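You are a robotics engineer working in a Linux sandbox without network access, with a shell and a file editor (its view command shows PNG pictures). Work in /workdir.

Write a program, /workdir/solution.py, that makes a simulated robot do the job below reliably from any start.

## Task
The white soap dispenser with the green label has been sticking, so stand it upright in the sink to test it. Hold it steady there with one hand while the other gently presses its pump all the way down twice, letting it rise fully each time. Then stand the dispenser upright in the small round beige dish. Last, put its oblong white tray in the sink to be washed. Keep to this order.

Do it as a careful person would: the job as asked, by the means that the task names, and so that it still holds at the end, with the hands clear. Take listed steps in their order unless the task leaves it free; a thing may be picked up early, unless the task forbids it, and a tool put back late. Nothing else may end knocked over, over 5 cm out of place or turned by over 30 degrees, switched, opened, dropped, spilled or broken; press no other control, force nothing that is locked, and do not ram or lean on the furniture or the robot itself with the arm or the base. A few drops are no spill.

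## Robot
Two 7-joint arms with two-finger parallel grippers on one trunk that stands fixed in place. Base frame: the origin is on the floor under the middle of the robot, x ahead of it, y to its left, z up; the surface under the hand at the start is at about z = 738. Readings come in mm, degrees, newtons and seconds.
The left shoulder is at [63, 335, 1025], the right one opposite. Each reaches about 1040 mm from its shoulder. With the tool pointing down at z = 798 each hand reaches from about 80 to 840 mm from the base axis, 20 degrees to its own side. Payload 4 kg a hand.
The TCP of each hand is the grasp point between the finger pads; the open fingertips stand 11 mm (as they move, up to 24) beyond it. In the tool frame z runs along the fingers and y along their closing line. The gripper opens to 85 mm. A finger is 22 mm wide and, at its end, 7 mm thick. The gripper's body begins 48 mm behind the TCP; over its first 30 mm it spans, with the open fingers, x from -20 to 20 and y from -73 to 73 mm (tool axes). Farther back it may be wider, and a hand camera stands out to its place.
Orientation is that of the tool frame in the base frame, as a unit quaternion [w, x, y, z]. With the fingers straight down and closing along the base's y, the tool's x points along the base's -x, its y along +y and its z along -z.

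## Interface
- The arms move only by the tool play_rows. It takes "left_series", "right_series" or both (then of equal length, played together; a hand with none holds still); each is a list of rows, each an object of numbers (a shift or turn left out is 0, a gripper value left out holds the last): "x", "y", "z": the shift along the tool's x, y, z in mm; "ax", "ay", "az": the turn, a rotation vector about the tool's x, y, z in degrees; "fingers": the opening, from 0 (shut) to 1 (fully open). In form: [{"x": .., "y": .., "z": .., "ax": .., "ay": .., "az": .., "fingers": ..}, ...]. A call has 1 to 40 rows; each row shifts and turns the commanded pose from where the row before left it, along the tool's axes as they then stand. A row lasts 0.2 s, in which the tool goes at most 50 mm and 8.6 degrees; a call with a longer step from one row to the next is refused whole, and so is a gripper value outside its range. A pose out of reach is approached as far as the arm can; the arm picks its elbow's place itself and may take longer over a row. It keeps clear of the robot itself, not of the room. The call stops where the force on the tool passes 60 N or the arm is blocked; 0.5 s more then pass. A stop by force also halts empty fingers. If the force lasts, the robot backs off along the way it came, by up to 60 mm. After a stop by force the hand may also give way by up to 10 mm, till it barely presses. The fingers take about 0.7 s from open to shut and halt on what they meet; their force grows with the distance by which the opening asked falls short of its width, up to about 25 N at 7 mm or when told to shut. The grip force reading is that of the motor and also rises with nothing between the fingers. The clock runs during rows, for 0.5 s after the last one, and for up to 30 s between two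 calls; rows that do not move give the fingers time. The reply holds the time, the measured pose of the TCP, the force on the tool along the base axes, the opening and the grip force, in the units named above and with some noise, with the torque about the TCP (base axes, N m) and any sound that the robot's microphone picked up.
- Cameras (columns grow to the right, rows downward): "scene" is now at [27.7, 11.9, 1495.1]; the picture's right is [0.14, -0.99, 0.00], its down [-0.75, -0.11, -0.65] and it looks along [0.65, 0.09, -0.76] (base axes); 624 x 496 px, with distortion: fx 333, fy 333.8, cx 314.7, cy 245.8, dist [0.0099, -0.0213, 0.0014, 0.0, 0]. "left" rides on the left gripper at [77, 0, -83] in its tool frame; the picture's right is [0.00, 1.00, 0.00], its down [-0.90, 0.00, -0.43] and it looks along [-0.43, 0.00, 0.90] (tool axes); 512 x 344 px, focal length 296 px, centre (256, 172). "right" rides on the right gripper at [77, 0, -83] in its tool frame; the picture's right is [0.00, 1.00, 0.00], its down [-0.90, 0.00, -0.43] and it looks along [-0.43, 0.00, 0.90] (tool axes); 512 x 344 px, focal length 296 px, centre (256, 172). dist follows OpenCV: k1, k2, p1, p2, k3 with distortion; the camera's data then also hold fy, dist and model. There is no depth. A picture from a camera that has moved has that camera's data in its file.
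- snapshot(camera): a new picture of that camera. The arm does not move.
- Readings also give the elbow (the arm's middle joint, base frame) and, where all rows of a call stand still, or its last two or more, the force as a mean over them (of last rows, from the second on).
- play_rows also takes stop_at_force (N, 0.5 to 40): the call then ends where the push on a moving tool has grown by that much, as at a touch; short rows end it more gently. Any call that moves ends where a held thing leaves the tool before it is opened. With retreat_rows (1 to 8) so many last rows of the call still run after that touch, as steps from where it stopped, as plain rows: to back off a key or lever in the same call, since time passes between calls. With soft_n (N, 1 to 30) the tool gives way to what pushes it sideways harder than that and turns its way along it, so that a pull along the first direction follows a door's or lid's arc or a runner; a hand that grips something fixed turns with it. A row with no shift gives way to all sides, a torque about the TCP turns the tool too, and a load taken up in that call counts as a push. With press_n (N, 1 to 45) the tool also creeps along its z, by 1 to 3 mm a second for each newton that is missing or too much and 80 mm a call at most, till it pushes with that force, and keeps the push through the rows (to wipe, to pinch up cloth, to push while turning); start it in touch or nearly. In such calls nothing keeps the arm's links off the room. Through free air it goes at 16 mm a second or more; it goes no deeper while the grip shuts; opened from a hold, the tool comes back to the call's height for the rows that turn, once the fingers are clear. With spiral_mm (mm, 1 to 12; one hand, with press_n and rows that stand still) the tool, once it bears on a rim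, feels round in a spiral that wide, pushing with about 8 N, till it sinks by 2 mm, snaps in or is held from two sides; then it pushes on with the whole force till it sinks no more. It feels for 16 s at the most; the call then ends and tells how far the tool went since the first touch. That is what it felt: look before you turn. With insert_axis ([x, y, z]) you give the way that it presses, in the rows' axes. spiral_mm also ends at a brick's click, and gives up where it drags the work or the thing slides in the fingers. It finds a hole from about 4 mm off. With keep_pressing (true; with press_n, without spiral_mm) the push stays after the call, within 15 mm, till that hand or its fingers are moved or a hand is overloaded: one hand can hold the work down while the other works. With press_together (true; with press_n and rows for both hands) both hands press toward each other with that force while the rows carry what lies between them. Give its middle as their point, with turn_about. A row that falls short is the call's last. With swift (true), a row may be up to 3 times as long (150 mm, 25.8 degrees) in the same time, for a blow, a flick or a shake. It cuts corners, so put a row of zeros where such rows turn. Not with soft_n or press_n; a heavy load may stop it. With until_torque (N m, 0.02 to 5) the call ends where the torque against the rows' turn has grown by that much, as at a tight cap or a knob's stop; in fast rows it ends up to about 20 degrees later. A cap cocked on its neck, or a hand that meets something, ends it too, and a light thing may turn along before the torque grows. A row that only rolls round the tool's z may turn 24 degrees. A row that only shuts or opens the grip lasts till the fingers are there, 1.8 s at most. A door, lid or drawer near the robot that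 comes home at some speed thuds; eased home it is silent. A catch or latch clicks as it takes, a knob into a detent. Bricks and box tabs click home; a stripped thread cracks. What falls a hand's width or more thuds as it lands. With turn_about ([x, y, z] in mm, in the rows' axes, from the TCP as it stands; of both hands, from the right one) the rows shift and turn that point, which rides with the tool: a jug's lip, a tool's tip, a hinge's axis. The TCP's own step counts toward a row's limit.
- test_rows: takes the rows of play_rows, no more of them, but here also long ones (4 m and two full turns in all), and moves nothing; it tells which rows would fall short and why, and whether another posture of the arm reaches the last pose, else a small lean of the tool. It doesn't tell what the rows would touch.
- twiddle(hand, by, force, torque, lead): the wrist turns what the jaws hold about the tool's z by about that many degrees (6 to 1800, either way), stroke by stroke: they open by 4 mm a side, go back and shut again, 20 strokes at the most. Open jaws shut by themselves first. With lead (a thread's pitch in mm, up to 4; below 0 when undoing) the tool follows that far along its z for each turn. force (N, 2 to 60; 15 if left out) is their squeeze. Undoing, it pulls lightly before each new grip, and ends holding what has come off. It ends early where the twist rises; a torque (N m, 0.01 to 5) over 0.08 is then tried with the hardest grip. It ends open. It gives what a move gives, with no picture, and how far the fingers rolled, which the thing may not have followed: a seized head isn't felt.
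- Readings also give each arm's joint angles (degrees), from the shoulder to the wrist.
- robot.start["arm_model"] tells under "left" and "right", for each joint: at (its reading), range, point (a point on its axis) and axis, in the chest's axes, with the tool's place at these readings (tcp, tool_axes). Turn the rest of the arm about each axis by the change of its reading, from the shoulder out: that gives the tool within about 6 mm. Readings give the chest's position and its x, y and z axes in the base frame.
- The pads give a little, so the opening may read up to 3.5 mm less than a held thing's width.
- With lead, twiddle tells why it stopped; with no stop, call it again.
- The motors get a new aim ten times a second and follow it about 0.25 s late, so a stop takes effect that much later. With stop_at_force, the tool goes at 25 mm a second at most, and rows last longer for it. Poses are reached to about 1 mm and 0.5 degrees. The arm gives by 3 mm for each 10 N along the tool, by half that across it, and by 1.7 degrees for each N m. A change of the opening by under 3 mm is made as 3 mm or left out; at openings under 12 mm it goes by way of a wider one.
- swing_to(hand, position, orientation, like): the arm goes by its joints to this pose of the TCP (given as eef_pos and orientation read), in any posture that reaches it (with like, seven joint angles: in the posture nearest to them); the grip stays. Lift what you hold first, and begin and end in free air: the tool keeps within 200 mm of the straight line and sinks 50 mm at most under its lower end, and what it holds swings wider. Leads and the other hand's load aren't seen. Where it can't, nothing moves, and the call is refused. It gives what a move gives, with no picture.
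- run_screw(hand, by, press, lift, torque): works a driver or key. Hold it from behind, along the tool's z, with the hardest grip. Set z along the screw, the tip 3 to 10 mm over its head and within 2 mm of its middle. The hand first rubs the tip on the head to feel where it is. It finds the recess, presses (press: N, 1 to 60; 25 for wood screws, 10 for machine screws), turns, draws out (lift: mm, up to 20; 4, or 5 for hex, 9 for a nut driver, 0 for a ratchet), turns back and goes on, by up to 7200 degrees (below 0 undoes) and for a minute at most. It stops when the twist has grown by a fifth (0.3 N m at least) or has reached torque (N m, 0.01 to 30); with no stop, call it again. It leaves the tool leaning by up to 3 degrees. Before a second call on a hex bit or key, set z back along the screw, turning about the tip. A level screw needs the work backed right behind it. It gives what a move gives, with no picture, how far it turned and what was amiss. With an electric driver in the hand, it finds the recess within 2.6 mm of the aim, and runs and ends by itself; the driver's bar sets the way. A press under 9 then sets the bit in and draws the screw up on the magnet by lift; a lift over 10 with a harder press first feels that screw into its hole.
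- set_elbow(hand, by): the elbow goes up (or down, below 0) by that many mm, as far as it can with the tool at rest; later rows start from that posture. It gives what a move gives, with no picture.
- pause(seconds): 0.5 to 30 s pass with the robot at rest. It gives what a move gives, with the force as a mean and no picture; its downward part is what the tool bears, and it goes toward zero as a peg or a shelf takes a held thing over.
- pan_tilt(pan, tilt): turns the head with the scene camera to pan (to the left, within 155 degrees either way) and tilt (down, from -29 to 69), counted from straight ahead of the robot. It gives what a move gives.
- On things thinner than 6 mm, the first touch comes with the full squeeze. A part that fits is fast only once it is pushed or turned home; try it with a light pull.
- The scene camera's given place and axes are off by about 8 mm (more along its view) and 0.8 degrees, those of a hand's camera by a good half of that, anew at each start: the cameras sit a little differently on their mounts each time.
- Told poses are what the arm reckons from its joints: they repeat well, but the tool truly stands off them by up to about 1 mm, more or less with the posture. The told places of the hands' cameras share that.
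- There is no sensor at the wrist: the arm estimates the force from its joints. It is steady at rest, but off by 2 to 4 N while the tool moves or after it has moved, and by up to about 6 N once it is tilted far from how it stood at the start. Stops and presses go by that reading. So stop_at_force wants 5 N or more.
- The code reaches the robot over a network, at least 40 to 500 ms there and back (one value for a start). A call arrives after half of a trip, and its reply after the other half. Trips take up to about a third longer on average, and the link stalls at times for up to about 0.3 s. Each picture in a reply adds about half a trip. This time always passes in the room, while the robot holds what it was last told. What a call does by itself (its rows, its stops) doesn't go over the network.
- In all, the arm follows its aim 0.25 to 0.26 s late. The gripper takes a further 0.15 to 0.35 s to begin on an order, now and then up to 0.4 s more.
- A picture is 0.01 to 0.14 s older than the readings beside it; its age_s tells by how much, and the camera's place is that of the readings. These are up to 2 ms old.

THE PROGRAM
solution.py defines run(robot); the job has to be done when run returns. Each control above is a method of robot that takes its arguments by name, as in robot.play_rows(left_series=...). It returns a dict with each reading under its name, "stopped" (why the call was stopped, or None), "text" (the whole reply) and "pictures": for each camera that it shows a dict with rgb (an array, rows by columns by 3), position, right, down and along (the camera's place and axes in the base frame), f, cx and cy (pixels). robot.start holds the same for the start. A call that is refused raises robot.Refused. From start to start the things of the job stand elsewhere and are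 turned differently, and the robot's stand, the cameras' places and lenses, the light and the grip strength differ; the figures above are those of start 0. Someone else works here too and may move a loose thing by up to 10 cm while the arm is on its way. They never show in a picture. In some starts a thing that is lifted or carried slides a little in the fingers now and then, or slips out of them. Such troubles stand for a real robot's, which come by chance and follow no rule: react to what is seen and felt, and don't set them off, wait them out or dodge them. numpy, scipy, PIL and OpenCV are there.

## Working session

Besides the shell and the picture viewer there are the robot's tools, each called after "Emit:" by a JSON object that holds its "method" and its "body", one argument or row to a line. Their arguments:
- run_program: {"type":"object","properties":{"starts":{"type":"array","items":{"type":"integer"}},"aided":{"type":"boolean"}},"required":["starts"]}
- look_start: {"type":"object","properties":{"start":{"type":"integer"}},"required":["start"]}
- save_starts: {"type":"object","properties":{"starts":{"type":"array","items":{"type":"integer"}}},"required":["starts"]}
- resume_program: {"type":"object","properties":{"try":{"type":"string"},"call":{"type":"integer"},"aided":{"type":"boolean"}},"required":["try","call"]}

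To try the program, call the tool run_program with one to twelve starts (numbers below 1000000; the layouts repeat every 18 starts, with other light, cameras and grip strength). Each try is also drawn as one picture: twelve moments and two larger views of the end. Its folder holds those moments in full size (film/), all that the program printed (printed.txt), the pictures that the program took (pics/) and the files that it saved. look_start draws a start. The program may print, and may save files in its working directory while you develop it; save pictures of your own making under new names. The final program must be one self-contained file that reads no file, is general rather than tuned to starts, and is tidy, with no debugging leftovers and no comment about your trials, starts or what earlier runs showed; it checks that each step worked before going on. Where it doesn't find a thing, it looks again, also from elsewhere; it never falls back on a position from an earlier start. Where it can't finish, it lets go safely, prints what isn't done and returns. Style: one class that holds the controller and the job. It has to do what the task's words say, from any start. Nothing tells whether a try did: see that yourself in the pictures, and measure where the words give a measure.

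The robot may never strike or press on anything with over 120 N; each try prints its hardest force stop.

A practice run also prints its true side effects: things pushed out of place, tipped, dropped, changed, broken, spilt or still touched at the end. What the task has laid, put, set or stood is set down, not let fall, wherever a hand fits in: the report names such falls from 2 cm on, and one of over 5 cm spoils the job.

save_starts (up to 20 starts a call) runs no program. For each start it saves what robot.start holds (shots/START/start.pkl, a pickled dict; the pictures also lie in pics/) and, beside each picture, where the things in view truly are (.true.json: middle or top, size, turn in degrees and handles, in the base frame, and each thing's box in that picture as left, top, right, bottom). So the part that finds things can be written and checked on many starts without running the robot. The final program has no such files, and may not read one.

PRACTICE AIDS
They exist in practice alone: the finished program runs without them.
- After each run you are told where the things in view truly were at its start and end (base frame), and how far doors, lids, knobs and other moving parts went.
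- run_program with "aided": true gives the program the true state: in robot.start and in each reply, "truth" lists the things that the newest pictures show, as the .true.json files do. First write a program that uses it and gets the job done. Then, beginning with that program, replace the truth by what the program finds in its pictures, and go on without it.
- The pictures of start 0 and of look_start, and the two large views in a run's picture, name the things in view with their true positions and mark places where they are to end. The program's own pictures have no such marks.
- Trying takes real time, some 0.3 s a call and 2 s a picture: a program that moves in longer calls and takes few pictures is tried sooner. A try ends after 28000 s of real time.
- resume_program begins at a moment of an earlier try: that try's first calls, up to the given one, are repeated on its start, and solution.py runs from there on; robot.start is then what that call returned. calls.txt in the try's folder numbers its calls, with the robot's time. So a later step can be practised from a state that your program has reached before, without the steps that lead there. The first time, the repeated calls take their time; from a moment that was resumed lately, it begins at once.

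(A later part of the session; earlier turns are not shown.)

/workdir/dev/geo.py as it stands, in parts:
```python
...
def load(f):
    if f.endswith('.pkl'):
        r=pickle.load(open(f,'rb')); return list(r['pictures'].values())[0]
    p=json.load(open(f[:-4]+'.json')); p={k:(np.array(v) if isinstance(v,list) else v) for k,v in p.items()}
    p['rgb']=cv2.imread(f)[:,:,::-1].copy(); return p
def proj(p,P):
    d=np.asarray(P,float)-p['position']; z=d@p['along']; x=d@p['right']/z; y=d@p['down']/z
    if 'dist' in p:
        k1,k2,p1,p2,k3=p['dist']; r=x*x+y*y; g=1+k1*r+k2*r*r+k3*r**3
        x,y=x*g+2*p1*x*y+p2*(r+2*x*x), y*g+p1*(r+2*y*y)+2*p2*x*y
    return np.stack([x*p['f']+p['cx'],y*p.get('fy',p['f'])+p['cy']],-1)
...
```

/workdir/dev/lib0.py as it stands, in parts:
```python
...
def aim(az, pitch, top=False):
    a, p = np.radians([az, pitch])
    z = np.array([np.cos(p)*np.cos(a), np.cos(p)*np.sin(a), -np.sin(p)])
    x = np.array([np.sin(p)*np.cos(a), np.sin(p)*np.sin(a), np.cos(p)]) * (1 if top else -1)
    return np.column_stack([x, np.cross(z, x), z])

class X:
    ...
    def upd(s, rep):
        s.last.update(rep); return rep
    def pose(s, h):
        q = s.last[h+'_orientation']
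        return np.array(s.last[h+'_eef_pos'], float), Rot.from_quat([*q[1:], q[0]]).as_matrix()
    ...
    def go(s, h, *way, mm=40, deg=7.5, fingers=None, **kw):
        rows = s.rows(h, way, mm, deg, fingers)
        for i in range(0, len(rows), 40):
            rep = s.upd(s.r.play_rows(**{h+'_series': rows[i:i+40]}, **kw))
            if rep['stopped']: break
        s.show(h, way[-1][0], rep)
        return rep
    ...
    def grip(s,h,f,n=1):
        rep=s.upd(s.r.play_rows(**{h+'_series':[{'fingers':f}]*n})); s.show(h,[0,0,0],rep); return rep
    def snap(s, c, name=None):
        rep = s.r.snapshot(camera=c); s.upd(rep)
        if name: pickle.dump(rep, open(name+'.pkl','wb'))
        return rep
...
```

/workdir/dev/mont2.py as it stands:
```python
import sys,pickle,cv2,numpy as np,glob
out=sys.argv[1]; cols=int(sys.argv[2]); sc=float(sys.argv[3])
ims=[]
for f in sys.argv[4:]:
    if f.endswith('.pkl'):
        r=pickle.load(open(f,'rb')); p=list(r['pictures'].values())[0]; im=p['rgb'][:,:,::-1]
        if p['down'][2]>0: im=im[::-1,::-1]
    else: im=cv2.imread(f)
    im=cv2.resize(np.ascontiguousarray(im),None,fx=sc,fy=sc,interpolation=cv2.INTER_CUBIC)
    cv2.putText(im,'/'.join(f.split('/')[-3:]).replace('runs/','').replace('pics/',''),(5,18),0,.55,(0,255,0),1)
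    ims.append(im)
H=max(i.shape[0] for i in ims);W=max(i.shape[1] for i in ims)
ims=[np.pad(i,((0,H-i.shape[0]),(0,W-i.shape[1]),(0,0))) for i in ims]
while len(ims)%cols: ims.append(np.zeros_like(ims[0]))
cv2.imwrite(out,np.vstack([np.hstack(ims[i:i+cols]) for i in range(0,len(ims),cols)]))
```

```bash
cd /workdir; r=$(ls -d runs/* | tail -1); cat $r/printed.txt | cut -c1-230; python3 dev/mont2.py view/a.png 3 1 $r/b{5,7,8,10,11,12}.pkl
```

```text
left t 3.1 goal [ 630.   75. 1040.] at [629.3, 74.1, 1039.7] F [-1.1, 0.2, 1.2] M [-0.19, 0.28, -0.39] gap 85.1 0.1 q [42.3, 23.4, 2.7, 110.0, 98.7, 33.5, 55.8] el [186.9, 222.0, 1410.9] stop None []
left t 5.5 goal [ 750.   75. 1040.] at [751.0, 75.7, 1039.6] F [0.1, -0.9, 0.9] M [-0.2, 0.25, -0.09] gap 85.1 0.2 q [33.5, 34.0, 4.1, 90.7, 89.7, 24.5, 72.0] el [259.1, 203.9, 1372.9] stop None []
left t 7.2 goal [0 0 0] at [750.7, 75.4, 1040.9] F [0.8, -1.7, 2.7] M [-0.41, 0.28, -0.25] gap 30.4 24.4 q [33.5, 33.7, 4.3, 91.1, 91.0, 23.9, 70.8] el [257.9, 206.0, 1375.0] stop None []
left t 8.6 goal [ 750.   75. 1075.] at [749.9, 75.5, 1073.5] F [-0.4, -0.2, -1.8] M [-0.15, 0.16, -0.3] gap 30.4 24.5 q [31.8, 31.5, 1.2, 88.0, 80.3, 26.6, 83.5] el [250.0, 219.0, 1384.1] stop None []
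   T soap dispenser [749.0, 76.0, 1025.0] -90.0 0 None
   T soap dispenser pump [749.0, 85.0, 1114.0] None None -0.0
right t 10.1 goal [ 400 -250 1250] at [399.9, -250.7, 1250.2] F [-1.3, 2.2, 0.8] M [-0.28, -0.15, -0.11] gap 85.1 0.0 q [15.9, 7.8, 4.0, 60.1, -0.8, 112.1, 157.5] el [116.9, -318.8, 1442.0] stop None []
   T soap dispenser [749.0, 75.0, 1025.0] -90.0 0 None
   T soap dispenser pump [749.0, 85.0, 1115.0] None None -0.0
left t 11.4 goal [ 680   70 1076] at [679.8, 70.6, 1077.0] F [2.2, 0.2, -0.5] M [-0.06, 0.7, -0.23] gap 30.4 24.7 q [37.7, 24.8, 1.9, 99.0, 86.3, 30.4, 73.4] el [203.0, 225.9, 1406.8] stop None []
   T soap dispenser [679.0, 71.0, 1028.0] -90.0 0 None
   T soap dispenser pump [679.0, 80.0, 1117.0] None None -0.0
left t 12.8 goal [ 610   60 1076] at [609.5, 59.1, 1075.3] F [-0.4, -0.4, -1.0] M [-0.16, 0.22, -0.26] gap 30.4 25.4 q [43.5, 19.5, -0.2, 107.9, 88.7, 36.6, 66.4] el [166.1, 236.9, 1421.0] stop None []
   T soap dispenser [609.0, 60.0, 1026.0] -90.0 0 None
   T soap dispenser pump [609.0, 69.0, 1116.0] None None -0.0
left t 14.7 goal [ 590.  -40. 1055.] at [590.8, -39.8, 1054.5] F [1.1, 0.6, -1.5] M [-0.14, 0.35, -0.44] gap 30.4 24.3 q [45.4, 23.3, -3.3, 106.8, 100.0, 30.0, 61.6] el [180.0, 216.2, 1410.9] stop None []
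   T soap dispenser [590.0, -39.0, 1005.0] -105.0 0 None
   T soap dispenser pump [593.0, -30.0, 1095.0] None None -0.0
left t 16.4 goal [590. -40. 955.] at [589.8, -40.2, 954.7] F [0.2, 0.8, -1.7] M [-0.33, 0.28, -0.34] gap 30.4 25.0 q [43.4, 34.1, -6.0, 113.3, 125.5, 37.8, 32.9] el [235.2, 171.9, 1374.2] stop None []
   T soap dispenser [589.0, -40.0, 906.0] -105.0 0 None
   T soap dispenser pump [592.0, -30.0, 996.0] None None -0.0
left t 17.7 goal [590. -40. 880.] at [589.6, -40.7, 880.9] F [1.9, 0.7, -0.6] M [-0.09, 0.42, -0.57] gap 30.4 24.7 q [42.1, 44.3, -8.5, 114.6, 134.1, 47.0, 22.4] el [281.0, 138.0, 1327.0] stop None []
   T soap dispenser [588.0, -40.0, 831.0] -104.0 0 None
   T soap dispenser pump [592.0, -30.0, 921.0] None None -0.0
left t 20.8 goal [590. -40. 840.] at [590.6, -39.9, 856.0] F [1.3, 0.2, 1.3] M [-0.15, 0.46, -0.44] gap 30.4 25.6 q [41.6, 48.0, -8.9, 114.7, 137.1, 50.1, 19.5] el [297.3, 126.9, 1307.2] stop stopped in row 12 (left hand): the for
   T soap dispenser [589.0, -39.0, 807.0] -105.0 1 None
   T soap dispenser pump [593.0, -30.0, 897.0] None None -0.0
left t 22.3 goal [0 0 0] at [590.6, -39.8, 856.0] F [1.7, 0.4, 1.5] M [-0.08, 0.46, -0.43] gap 51.7 0.0 q [41.5, 48.0, -9.0, 114.7, 137.1, 50.1, 19.5] el [297.3, 126.9, 1307.2] stop None []
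   T soap dispenser [589.0, -39.0, 807.0] -105.0 0 None
   T soap dispenser pump [591.0, -29.0, 896.0] None None -0.0
left t 23.2 goal [590.6 -39.8 855. ] at [590.7, -39.8, 854.9] F [1.6, 0.3, 1.6] M [0.0, 0.45, -0.31] gap 51.7 0.0 q [41.5, 48.2, -9.0, 114.7, 137.2, 50.2, 19.4] el [298.1, 126.9, 1306.0] stop None []
left t 25.2 goal [0 0 0] at [590.7, -39.8, 854.9] F [1.5, 0.5, 1.8] M [-0.03, 0.43, -0.31] gap 30.4 24.4 q [41.5, 48.2, -9.0, 114.7, 137.3, 50.3, 19.4] el [298.1, 126.9, 1306.0] stop None []
   T soap dispenser [589.0, -39.0, 807.0] -105.0 0 None
   T soap dispenser pump [591.0, -29.0, 896.0] None None -0.0
right t 28.0 goal [0 0 0] at [399.9, -250.0, 1249.9] F [-0.9, 0.8, 1.3] M [-0.07, -0.15, -0.05] gap 0.0 20.3 q [16.2, 7.9, 3.9, 60.1, -0.5, 112.1, 157.3] el [116.9, -318.8, 1442.0] stop None []
right t 30.6 goal [ 590.7  -39.8 1023.9] at [590.8, -39.2, 1023.9] F [-0.7, -0.6, 1.2] M [0.0, -0.2, 0.05] gap 0.0 20.3 q [28.6, 44.0, -0.1, 45.0, 0.2, 91.3, 151.0] el [318.9, -195.0, 1327.9] stop None []
head pan, tilt: [8.0, 49.2]
   T soap dispenser [589.0, -39.0, 807.0] -105.0 0 None
   T soap dispenser pump [591.0, -29.0, 896.0] None None -0.0
right t 32.5 goal [590.7 -39.8 937.9] at [591.0, -40.4, 938.2] F [-1.4, 0.4, 2.4] M [-0.04, -0.32, 0.07] gap 0.0 20.4 q [27.6, 45.4, -1.6, 58.1, 0.8, 76.6, 151.3] el [327.9, -195.9, 1321.1] stop None []
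head pan, tilt: [8.1, 49.2]
   T soap dispenser [589.0, -39.0, 807.0] -105.0 0 None
   T soap dispenser pump [591.0, -29.0, 896.0] None None -0.0
0 [590.8, -40.4, 936.0] [-0.6, 0.6, 2.1] None    [590.9, -40.3, 936.1] [-0.6, 0.7, 2.2] [590.7, -39.8, 854.9] [1.4, 0.5, 1.9]   T soap dispenser pump [591.0, -29.0, 896.0] None None -0.0
1 [591.1, -40.1, 934.1] [-0.2, 1.2, 3.2] None    [591.1, -40.1, 934.4] [-0.2, 1.1, 3.2] [590.7, -39.8, 854.9] [1.5, 0.5, 2.0]   T soap dispenser pump [591.0, -29.0, 896.0] None None -0.0
2 [591.1, -40.4, 931.9] [-0.8, 2.1, 2.5] None    [591.1, -40.4, 932.1] [-0.8, 2.0, 2.5] [590.7, -39.8, 854.9] [1.4, 0.5, 1.9]   T soap dispenser pump [591.0, -29.0, 896.0] None None -0.0
3 [590.9, -40.5, 930.0] [-0.3, 1.0, 1.7] None    [590.9, -40.5, 930.2] [-0.4, 1.1, 1.5] [590.7, -39.8, 854.9] [1.5, 0.5, 2.0]   T soap dispenser pump [591.0, -29.0, 896.0] None None -0.0
4 [590.8, -40.1, 928.2] [-0.2, 1.5, 2.5] None    [590.9, -40.1, 928.4] [-0.2, 1.5, 2.6] [590.7, -39.8, 854.9] [1.5, 0.5, 2.0]   T soap dispenser pump [591.0, -29.0, 896.0] None None -0.0
5 [590.9, -40.2, 926.7] [-0.1, 1.2, 3.2] None    [590.9, -40.2, 926.7] [-0.1, 1.2, 3.2] [590.7, -39.8, 854.9] [1.4, 0.4, 2.0]   T soap dispenser pump [591.0, -29.0, 896.0] None None 0.1
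6 [591.0, -40.4, 925.5] [-0.3, 1.0, 5.4] None    [591.0, -40.4, 925.4] [-0.3, 1.1, 5.5] [590.7, -39.8, 855.0] [1.7, 0.5, 1.8]   T soap dispenser pump [591.0, -29.0, 895.0] None None 0.9
7 [590.9, -40.2, 925.0] [-0.8, 0.9, 7.3] None    [590.9, -40.2, 925.0] [-0.8, 0.8, 7.4] [590.7, -39.8, 855.0] [1.8, 0.6, 1.9]   T soap dispenser pump [591.0, -29.0, 895.0] None None 1.5
8 [591.1, -40.3, 924.2] [-1.8, 0.4, 9.5] None    [591.1, -40.3, 924.2] [-1.8, 0.4, 9.6] [590.8, -39.8, 855.0] [2.2, 0.6, 1.8]   T soap dispenser pump [591.0, -29.0, 894.0] None None 2.3
9 [591.1, -40.2, 923.4] [-2.2, -0.2, 11.4] None    [591.0, -40.2, 923.4] [-2.1, -0.2, 11.5] [590.8, -39.8, 855.0] [2.4, 0.7, 1.8]   T soap dispenser pump [591.0, -29.0, 893.0] None None 3.0
10 [590.9, -40.2, 923.0] [-3.0, -0.7, 12.9] None    [590.9, -40.2, 923.0] [-3.0, -0.7, 13.0] [590.9, -39.7, 855.0] [2.8, 0.8, 1.8]   T soap dispenser pump [591.0, -29.0, 893.0] None None 3.6
11 [591.2, -40.2, 922.1] [-3.5, -1.1, 14.8] None    [591.1, -40.2, 922.0] [-3.5, -1.1, 14.9] [591.0, -39.7, 855.0] [3.3, 0.9, 1.9]   T soap dispenser pump [592.0, -29.0, 892.0] None None 4.3
12 [591.5, -40.1, 921.2] [-4.6, -1.5, 16.9] None    [591.5, -40.2, 921.2] [-4.7, -1.6, 17.0] [591.1, -39.7, 855.0] [3.5, 1.2, 1.9]   T soap dispenser pump [592.0, -29.0, 891.0] None None 5.1
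13 [591.4, -40.0, 920.5] [-5.0, -1.9, 18.6] None    [591.4, -40.0, 920.5] [-5.1, -1.9, 18.7] [591.1, -39.6, 855.0] [3.9, 1.2, 1.8]   T soap dispenser pump [592.0, -29.0, 891.0] None None 5.8
14 [591.0, -40.2, 919.5] [-5.0, -2.3, 19.8] None    [591.1, -40.2, 919.6] [-5.0, -2.3, 19.9] [591.1, -39.6, 855.0] [3.4, 1.3, 1.8]   T soap dispenser pump [592.0, -29.0, 890.0] None None 6.5
15 [591.5, -40.2, 918.9] [-4.1, -1.9, 21.0] None    [591.5, -40.2, 919.1] [-4.9, -2.5, 21.1] [591.1, -39.6, 855.0] [3.6, 1.5, 1.7]   T soap dispenser pump [592.0, -29.0, 889.0] None None 7.2
16 [591.5, -39.9, 918.3] [-5.7, -2.5, 23.3] None    [591.5, -39.9, 918.3] [-5.6, -2.6, 23.4] [591.4, -39.5, 855.1] [4.0, 1.6, 1.7]   T soap dispenser pump [592.0, -29.0, 889.0] None None 7.9
17 [591.1, -40.0, 917.8] [-4.9, -2.8, 23.9] None    [591.0, -39.9, 917.7] [-4.8, -2.7, 23.9] [591.2, -39.5, 855.1] [3.5, 1.6, 1.8]   T soap dispenser pump [592.0, -29.0, 888.0] None None 8.4
18 [591.3, -39.9, 917.2] [-5.9, -3.7, 25.7] None    [591.3, -39.9, 917.2] [-5.6, -3.5, 25.5] [591.2, -39.5, 855.1] [3.6, 1.5, 1.8]   T soap dispenser pump [592.0, -29.0, 887.0] None None 9.2
19 [591.5, -39.9, 916.3] [-6.2, -3.7, 27.5] None    [591.5, -39.8, 916.2] [-6.2, -3.8, 27.6] [591.5, -39.4, 855.1] [4.3, 1.4, 1.8]   T soap dispenser pump [592.0, -29.0, 886.0] None None 10.0
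20 [591.3, -39.7, 915.7] [-6.5, -4.1, 29.5] None    [591.3, -39.7, 915.6] [-6.5, -3.9, 29.5] [591.4, -39.3, 855.1] [4.1, 1.5, 1.8]   T soap dispenser pump [592.0, -29.0, 886.0] None None 10.6
21 [591.3, -39.8, 915.0] [-6.9, -4.4, 31.2] None    [591.3, -39.8, 914.9] [-7.0, -4.4, 31.4] [591.5, -39.3, 855.1] [4.3, 1.5, 1.8]   T soap dispenser pump [592.0, -29.0, 885.0] None None 11.3
   T soap dispenser [588.0, -39.0, 807.0] -105.0 0 None
   T soap dispenser pump [591.0, -30.0, 896.0] None None -0.0
   T soap dispenser [588.0, -39.0, 807.0] -105.0 0 None
   T soap dispenser pump [591.0, -30.0, 896.0] None None -0.0
   T soap dispenser [588.0, -39.0, 807.0] -105.0 0 None
   T soap dispenser pump [591.0, -30.0, 896.0] None None -0.0
   T soap dispenser [588.0, -39.0, 807.0] -105.0 0 None
   T soap dispenser pump [591.0, -30.0, 896.0] None None -0.0
```

View /workdir/view/a.png

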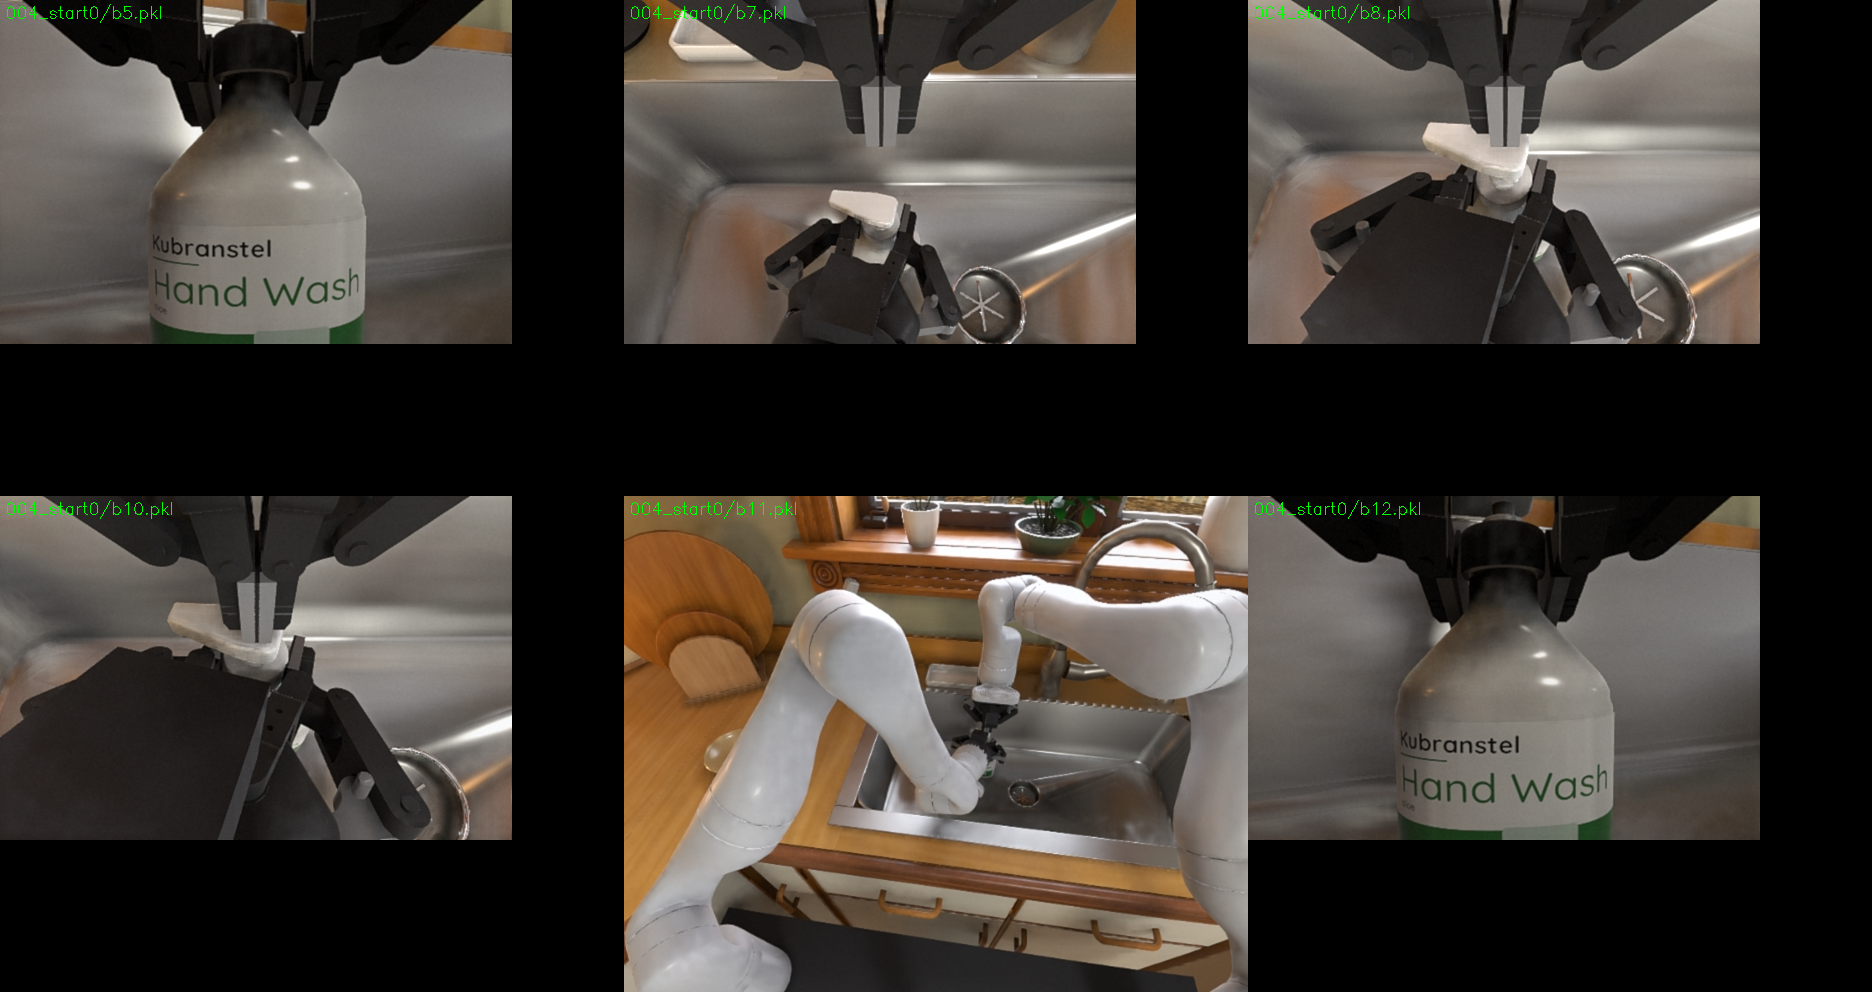

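```bash
cd /workdir; cat > dev/e4.py <<'E'
def run(robot):
    x = X(robot)
    x.go('right',([400,-300,1200],aim(-10,90)))
    x.go('left',([330,200,1250],aim(0,90)))
    k=0
    for p,az,pi in ([400,200,1250],0,45),([400,200,1100],0,30),([420,300,1150],40,30),([330,420,1250],50,30),([300,500,1150],70,35),([420,-50,1150],40,30):
        x.go('left',(p,aim(az,pi))); x.snap('left','c%d'%k); k+=1
    x.go('left',([400,0,1100],aim(0,70)))
    for pan,tilt in (45,25),(70,35),(0,20),(-30,30):
        robot.pan_tilt(pan=pan,tilt=tilt); x.snap('scene','c%d'%k); k+=1
E
cat dev/lib0.py dev/e4.py > solution.py
cat >> dev/geo.py <<'E'
def ray(p,u,v):
    x=(u-p['cx'])/p['f']; y=(v-p['cy'])/p.get('fy',p['f'])
    if 'dist' in p: x,y=cv2.undistortPoints(np.array([[[x,y]]]),np.eye(3),np.array(p['dist']))[0,0]
    d=p['along']+x*p['right']+y*p['down']; return d/np.linalg.norm(d)
def tri(*obs):
    A=np.zeros((3,3));b=np.zeros(3)
    for p,u,v in obs:
        d=ray(p,u,v); M=np.eye(3)-np.outer(d,d); A+=M; b+=M@p['position']
    P=np.linalg.solve(A,b); return P.round(),[np.round(proj(p,P)-(u,v),1) for p,u,v in obs]
def onz(p,u,v,z,k=2):
    d=ray(p,u,v); return (p['position']+d*(z-p['position'][k])/d[k]).round(1)
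E
cat > dev/t.py <<'E'
from geo import *
from lib0 import aim
r='runs/004_start0/'
a,b,c=[load(r+f'b{k}.pkl') for k in (7,8,10)]
R=aim(-15,30); o=np.array([590.7,-39.8,855])
for obs in ([(a,512-(832-624),344-258),(b,512-(1380-1248),344-205),(c,512-120,344-(646-496))],[(a,512-(803-624),344-320),(b,512-(1302-1248),344-318)],[(a,512-(897-624),344-270),(b,512-(1513-1248),344-226),(c,512-270,344-(686-496))]):
    P,e=tri(*obs); print(P,e,(R.T@(P-o)).round())
print(c['position'])
E
python3 dev/t.py
```

```text
[537. -16. 955.] [array([ 1.2, -0.9]), array([-16.2,   3. ]), array([19.9, -0.6])] [ -58.    9. -100.]
[512.  -7. 965.] [array([-0.4,  3.3]), array([ 2.5, -8.7])] [ -53.   11. -128.]
[532. -45. 953.] [array([ 7.2, -0.6]), array([-7.8, -1.3]), array([-11.2,   3.5])] [-57. -20. -97.]
[513.4 -41.4 996. ]
```

Emit:
{"method": "run_program", "body": {
  "starts": [0]
}}

```text
start 0: the program ran to its end; ended at 25 s after 23 calls; force stops 0; side effects: none; picture: runs/005_start0/film.png
truly, at the start (base frame, mm): soap dispenser middle [750.0, 75.0, 991.0], turned -90.0 degrees; kitchen sink top [512.0, -160.0, 738.0], turned 0.0 degrees; soap dispenser pump middle [750.0, 85.0, 1081.0], slid to -0.0 (shut 0.0, open 13.0); spoon dish middle [421.0, 497.0, 929.0], turned -145.0 degrees; soap tray middle [750.0, 30.0, 928.0], turned 0.0 degrees; faucet spout middle [683.0, -289.0, 1228.0], turned to 60.0 degrees (shut 0.0, open 60.0)
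truly, at the end (base frame, mm): soap dispenser middle [750.0, 75.0, 991.0], turned -90.0 degrees; kitchen sink top [512.0, -160.0, 738.0], turned 0.0 degrees; soap dispenser pump middle [750.0, 85.0, 1081.0], slid to -0.0 (shut 0.0, open 13.0); spoon dish middle [421.0, 497.0, 929.0], turned -145.0 degrees; soap tray middle [750.0, 30.0, 928.0], turned 0.0 degrees; faucet spout middle [683.0, -289.0, 1228.0], turned to 60.0 degrees (shut 0.0, open 60.0); faucet lever middle [740.0, -283.0, 998.0], turned to 0.0 degrees (shut 0.0, open 45.0); sink stopper middle [750.0, 205.0, 933.0], turned 0.0 degrees
truly, parts that move: soap dispenser pump slides from 0 (shut) to 13 (open) mm: -0 at the start, -0 to -0 on the way, -0 at the end; faucet spout turns from 0 (shut) to 60 (open) degrees: 60 at the start, 60 to 60 on the way, 60 at the end; faucet lever turns from 0 (shut) to 45 (open) degrees: 0 at the start, 0 to 0 on the way, 0 at the end; left tip-out tray turns from 0 (shut) to 40 (open) degrees: -0 at the start, -0 to -0 on the way, -0 at the end
right t 1.8 goal [ 400 -300 1200] at [399.4, -300.6, 1199.9] F [-1.3, 1.1, 1.0] M [-0.19, -0.21, -0.16] gap 85.1 0.1 q [11.3, 4.5, 7.6, 73.6, -0.8, 102.2, 166.2] el [94.0, -328.8, 1444.1] stop None []
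left t 2.6 goal [ 330  200 1250] at [329.8, 200.3, 1250.1] F [0.2, -0.3, 0.2] M [-0.03, 0.2, -0.11] gap 85.1 0.2 q [31.6, 0.8, 6.3, 68.0, -0.1, 111.3, 154.7] el [68.1, 330.9, 1445.9] stop None []
left t 4.5 goal [ 400  200 1250] at [400.7, 200.6, 1249.8] F [0.0, 0.9, 0.3] M [-0.09, -0.01, -0.17] gap 85.1 0.0 q [33.1, -18.6, -7.5, 100.1, 28.2, 64.5, 134.7] el [-50.0, 407.9, 1422.9] stop None []
left t 6.3 goal [ 400  200 1100] at [398.9, 199.4, 1100.7] F [0.8, 0.8, 1.6] M [-0.24, 0.39, -0.38] gap 85.1 0.2 q [-6.2, -24.5, -42.1, 138.2, 61.2, 21.3, 88.2] el [-118.0, 318.0, 1406.0] stop None []
left t 8.2 goal [ 420  300 1150] at [420.8, 298.9, 1150.6] F [-2.4, -1.4, 2.2] M [-0.42, 0.25, -0.1] gap 85.1 0.1 q [-33.7, -12.3, -71.2, 118.3, 54.1, 63.1, 77.0] el [-25.0, 284.9, 1435.2] stop None []
left t 10.3 goal [ 330  420 1250] at [330.0, 420.2, 1250.1] F [-2.4, -0.2, 1.4] M [-0.39, 0.15, -0.35] gap 85.1 0.2 q [-16.0, -30.7, -28.7, 113.7, 41.0, 66.4, 109.2] el [-151.0, 276.0, 1384.8] stop None []
left t 11.8 goal [ 300  500 1150] at [299.4, 500.8, 1148.9] F [-4.5, -1.4, 3.5] M [-0.35, -0.15, -0.49] gap 85.1 0.1 q [-28.8, -23.2, -31.4, 125.7, 45.9, 62.7, 89.7] el [-90.9, 254.1, 1410.1] stop None []
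left t 15.5 goal [ 420  -50 1150] at [421.8, -51.0, 1150.1] F [-2.4, 0.3, 1.9] M [-0.36, 0.09, -0.47] gap 85.1 0.1 q [-89.8, -43.9, -136.9, 58.0, 31.0, 93.2, 85.4] el [42.9, 35.2, 1325.0] stop None []
left t 17.9 goal [ 400    0 1100] at [399.6, 0.5, 1100.3] F [0.6, 0.6, 1.7] M [-0.17, 0.3, 0.01] gap 85.1 0.0 q [-104.5, -14.3, -148.1, 85.2, 7.1, 68.0, 133.2] el [69.9, 222.1, 1432.0] stop None []
```

```bash
cd /workdir; r=$(ls -d runs/* | tail -1); python3 dev/mont2.py view/a.png 3 1 $r/c{0,1,2,3,4,5,6,7,8}.pkl
```

```text
(no output)
```

View /workdir/view/a.png

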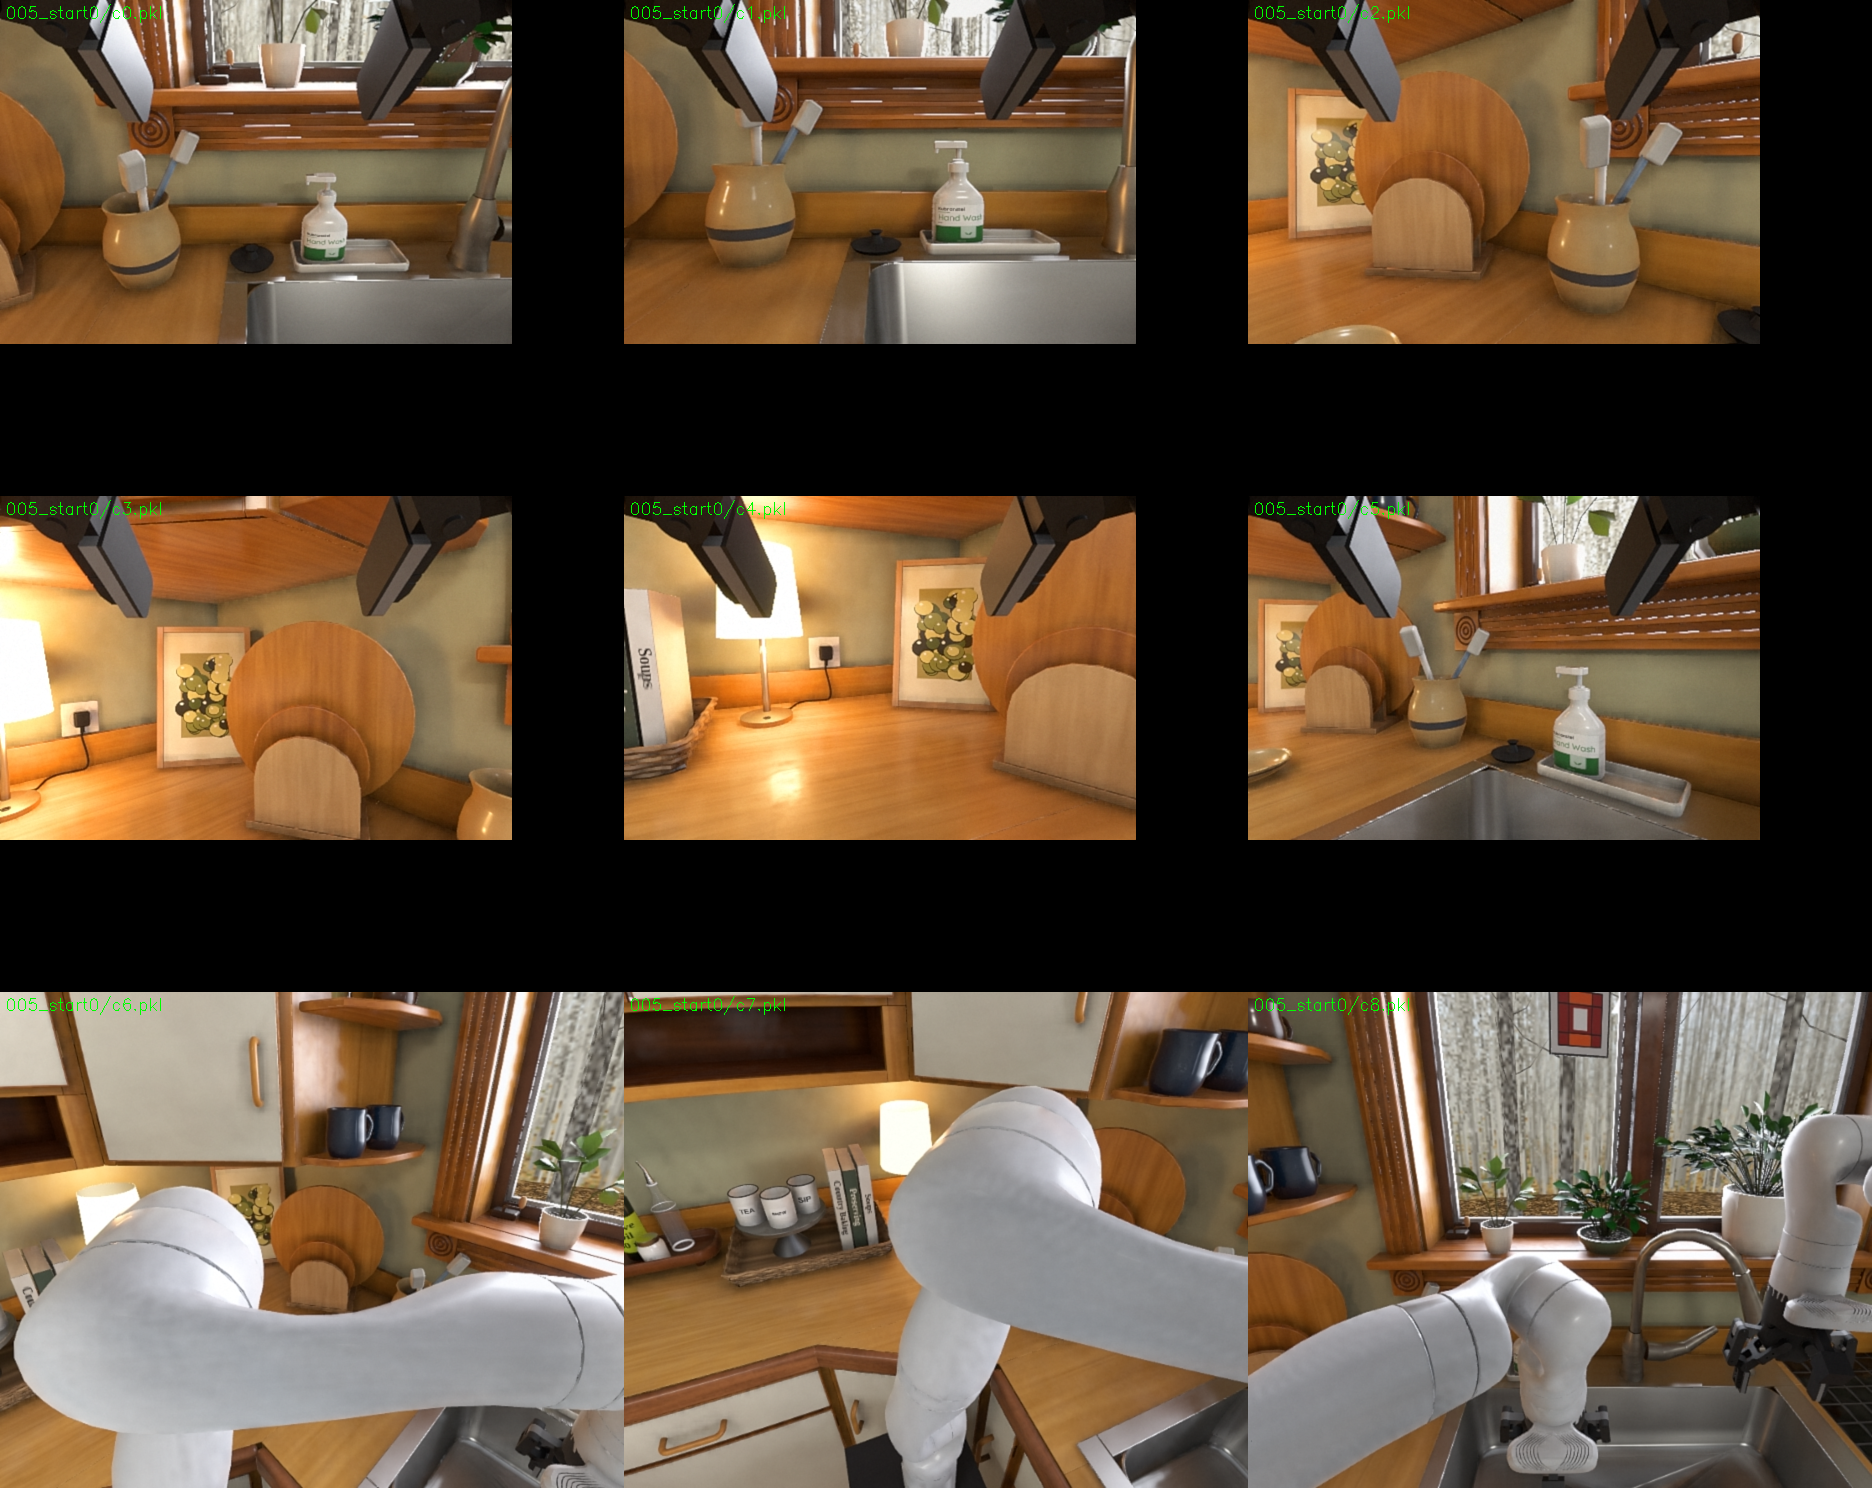

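```bash
cd /workdir; cat > dev/t.py <<'E'
from geo import *
r='runs/005_start0/'
c=[load(r+f'c{k}.pkl') for k in range(10)]
def H(k,u,v): return (c[k],512-(u-624*(k%3)),344-(v-496*(k//3)))
def S(k,u,v): return (c[k],(u-624*(k%3)),(v-496*(k//3)))
print('sill',tri(H(2,1570,87),H(3,477,647),H(5,1435,604),S(6,414,1218),S(8,1368,1260)))
print('shelf wall',tri(H(5,1445,538),S(6,425,1150),S(8,1356,1187),H(3,487,525)))
print('door',tri(S(6,283,1162),S(7,1092,1090),H(3,272,515)))
print('brush1',tri(H(0,132,152),H(2,1596,117),H(5,1408,627)))
print('brush2',tri(H(0,188,132),H(1,812,101),H(2,1671,125),H(5,1483,630)))
print('jar',tri(H(0,140,202),H(1,751,166),H(2,1593,201),H(5,1436,679)))
print('board top',tri(H(2,1440,72),H(3,320,621),S(6,330,1186)))
print('rosette',tri(H(0,150,130),H(2,1626,130),H(5,1466,631),S(6,440,1245),S(8,1406,1280)))
for u,v in (283,1162),(105,1160),(330,1166),(370,1164),(425,1150): print(onz(*S(6,u,v),1372))
for u,v in (915,1080),(630,1095): print(onz(*S(7,u,v),1372))
E
python3 dev/t.py
```

```text
sill (array([ 770.,  458., 1221.]), [array([ 2.8, -0.6]), array([ 1.9, -2.2]), array([0.8, 1.5]), array([ 1.8, -1.4]), array([2. , 1.1])])
shelf wall (array([ 804.,  467., 1389.]), [array([3.6, 4.7]), array([ 3. , -1.8]), array([3.4, 0.8]), array([  7. , -10.1])])
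door (array([ 488.,  619., 1382.]), [array([ 7.7, -0.9]), array([5.1, 2.3]), array([22.3,  1.3])])
brush1 (array([ 634.,  352., 1157.]), [array([ 1.5, -1.8]), array([-1.1, -0.1]), array([-0.6,  1.2])])
brush2 (array([ 783.,  313., 1154.]), [array([-0.8,  0.4]), array([-0.3, -0.3]), array([ 1.1, -1.2]), array([0.3, 0.6])])
jar (array([ 719.,  388., 1052.]), [array([ 1.9, -0.9]), array([-0.5,  0.9]), array([-1.2, -1.4]), array([-0.4,  0.7])])
board top (array([ 698.,  685., 1270.]), [array([0.1, 1.1]), array([ 3.9, -0.8]), array([2.5, 0.2])])
rosette (array([ 801.,  387., 1153.]), [array([1.6, 0.2]), array([8.2, 0.6]), array([1.1, 0.1]), array([3.2, 0. ]), array([4. , 0.6])])
[ 500.5  660.3 1372. ]
[ 221.   972.8 1372. ]
[ 546.7  557.6 1372. ]
[ 623.8  508.3 1372. ]
[ 865.9  506.4 1372. ]
[ 217.3  911.6 1372. ]
[-371.1  983.3 1372. ]
```

```bash
cd /workdir; cat > dev/e5.py <<'E'
class A(X):
    def truth(s, cam='left', tag='', names=('disp','soap tray','dish')):
        rep=s.snap(cam)
        for t in rep['truth']: s.T[t['name']]=t
        p,R=s.pose('left')
        for t in rep['truth']:
            if t['name'] in ('soap dispenser','soap tray','spoon dish'):
                print('   T',tag,t['name'],t['centre'],t['yaw'],t['tilt'],'rel',(np.array(t['centre'])-p).round())
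        return rep
    def show(s,h,goal,rep):
        print(h[0],rep['time_s'],'err',(np.array(rep[h+'_eef_pos'])-goal).round(1) if np.any(goal) else '','F',rep[h+'_contact_force'],'gap',rep[h+'_finger_gap'],'q',np.round(rep[h+'_joint angles']).astype(int).tolist(),'el',np.round(rep[h+'_elbow']).astype(int).tolist(),rep['stopped'] or '')
        if rep['stopped'] and 'as much as was asked' not in rep['stopped']:
            print('!!!',rep['text'].split('head pan')[-1])
            robot=s.r; robot.pause(seconds=1); s.truth('left','lost'); s.truth('scene','lost'); raise StopIteration
def run(robot):
    try: job(robot)
    except StopIteration: pass
def job(robot):
    x = A(robot); x.T={t['name']:t for t in robot.start['truth']}
    sx,sy,_=x.T['kitchen sink']['top']
    x.go('right',([380,-280,1220],aim(-10,90)))
    D=np.array(x.T['soap dispenser']['centre']); az=(x.T['soap dispenser']['yaw']+180)%180-90
    R=aim(az,30); G=D+[0,0,49]; f=np.array([*R[:2,2],0]); f/=np.linalg.norm(f)
    x.go('left',([sx-30,120,1150],aim(0,45)),(G-130*f,R))
    x.truth()
    D=np.array(x.T['soap dispenser']['centre']); G=D+[0,0,49]
    x.go('left',(G-50*f,R),mm=15); x.truth()
    D=np.array(x.T['soap dispenser']['centre']); G=D+[0,0,49]
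    x.go('left',(G-50*f,R),(G,R),mm=15); x.truth()
    x.grip('left',0)
    x.go('left',(G+[0,0,30],R),mm=10); x.truth()
    S=np.array([sx+78,sy+120,738+117.]); R=aim(-15,30)
    x.go('left',([S[0],G[1],G[2]+30],R),(S+[0,0,150],R),(S+[0,0,25],R),mm=25); x.truth()
    x.go('left',(S+[0,0,-15],R),mm=3,stop_at_force=6); x.truth()
    x.grip('left',.65); x.truth()
    D=np.array(x.T['soap dispenser']['centre']); az=(x.T['soap dispenser']['yaw']+180)%180-90
    G=D+[0,0,48]; x.go('left',(G,R),mm=3); x.grip('left',0); x.truth()
    top=G+[0,0,49]; Rr=aim(-60,90)
    x.go('right',([sx+10,-120,1100],Rr),(top+[0,0,100],Rr),fingers=0); x.go('right',(top+[0,0,30],Rr),mm=15)
    x.snap('right','p0')
    rep=x.go('right',(top+[0,0,10],Rr),mm=3,stop_at_force=5)
    for k in range(18):
        rep=x.upd(robot.play_rows(right_series=[{'z':3}]))
        print(k,rep['right_eef_pos'],rep['right_contact_force'],rep['left_contact_force'],rep['stopped'],[t['now'] for t in rep.get('truth',[]) if 'pump' in t['name']])
        if rep['right_contact_force'][2]>50 or k and z-rep['right_eef_pos'][2]<.3: break
        z=rep['right_eef_pos'][2]
    x.snap('right','p1'); x.snap('scene','p2')
    x.upd(robot.play_rows(right_series=[{'z':-10}]*7)); x.snap('right','p3')
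    x.go('right',(top+[0,0,150],Rr),([380,-280,1220],aim(-10,90)))
    x.grip('left',.65)
    f=np.array([*R[:2,2],0]); f/=np.linalg.norm(f)
    R1=aim(az,45); R2=aim(az,45,True); Rh=R1@Rot.from_euler('z',-90,degrees=True).as_matrix()
    H=G-100*R2[:,2]+[0,0,60]
    x.go('left',(G-50*R[:,2],R),(H,R1),(H,Rh),(H,R2)); x.truth()
    D=np.array(x.T['soap dispenser']['centre']); G=D+[0,0,51]
    x.go('left',(G-60*R2[:,2],R2),(G,R2),mm=15); x.truth(); x.grip('left',0); x.truth()
    x.go('left',([G[0],G[1],1100],R2),mm=25); x.truth()
    C=np.array(x.T['spoon dish']['centre']); a=70; R3=aim(a,45,True); f=np.array([np.cos(np.radians(a)),np.sin(np.radians(a)),0])
    C[2]=924+119
    x.go('left',(C-150*f+[0,0,55],R3),mm=25); x.truth(); x.snap('left','d0')
    C[:2]=x.T['spoon dish']['centre'][:2]
    x.go('left',(C+[0,0,45],R3),mm=20); x.truth(); x.snap('left','d1')
    C[:2]=x.T['spoon dish']['centre'][:2]
    x.go('left',(C+[0,0,20],R3),mm=10)
    x.go('left',(C+[0,0,-15],R3),mm=3,stop_at_force=6); x.truth()
    x.grip('left',.65); x.truth()
    p,_=x.pose('left')
    x.go('left',(p-60*R3[:,2],R3),(p-100*f+[0,0,60],R3),mm=20); x.truth(); x.snap('left','d2')
    x.go('left',([sx-30,120,1150],aim(70,80,True))); x.truth('scene')
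    def tray_R(az,tilt,lean):
        return Rot.from_euler('z',az,degrees=True).as_matrix()@Rot.from_euler('y',-tilt,degrees=True).as_matrix()@aim(-90,90-lean)
    t=x.T['soap tray']; az=(t['yaw']+90)%180-90; n=np.array([np.cos(np.radians(az)),np.sin(np.radians(az)),0])
    R=tray_R(az,20,8); W=np.array(t['centre'])-38*n; W[2]=927; G=W-22*R[:,2]
    x.go('left',(G-100*R[:,2]+[-40,0,0],R),fingers=.3); x.truth(); x.snap('left','t0')
    t=x.T['soap tray']; W=np.array(t['centre'])-38*n; W[2]=927; G=W-22*R[:,2]
    x.go('left',(G-30*R[:,2],R),mm=15); x.truth()
    x.go('left',(G,R),mm=3,stop_at_force=6); x.snap('left','t1')
    x.grip('left',0); x.truth(); x.snap('left','t2')
    x.go('left',(G+[-20,0,40],R),mm=10); x.truth(); x.snap('left','t3')
    R=tray_R(0,0,8); S=np.array([sx+20,sy+170,738+8+22.])
    x.go('left',([S[0],S[1],G[2]+40],R),(S+[0,0,40],R),mm=20); x.truth(); x.snap('left','t4')
    x.go('left',(S+[0,0,-10],R),mm=3,stop_at_force=6); x.truth()
    x.grip('left',.3); x.go('left',(S+[0,0,250],R)); x.truth()
E
cat dev/lib0.py dev/e5.py > solution.py
```

```text
(no output)
```

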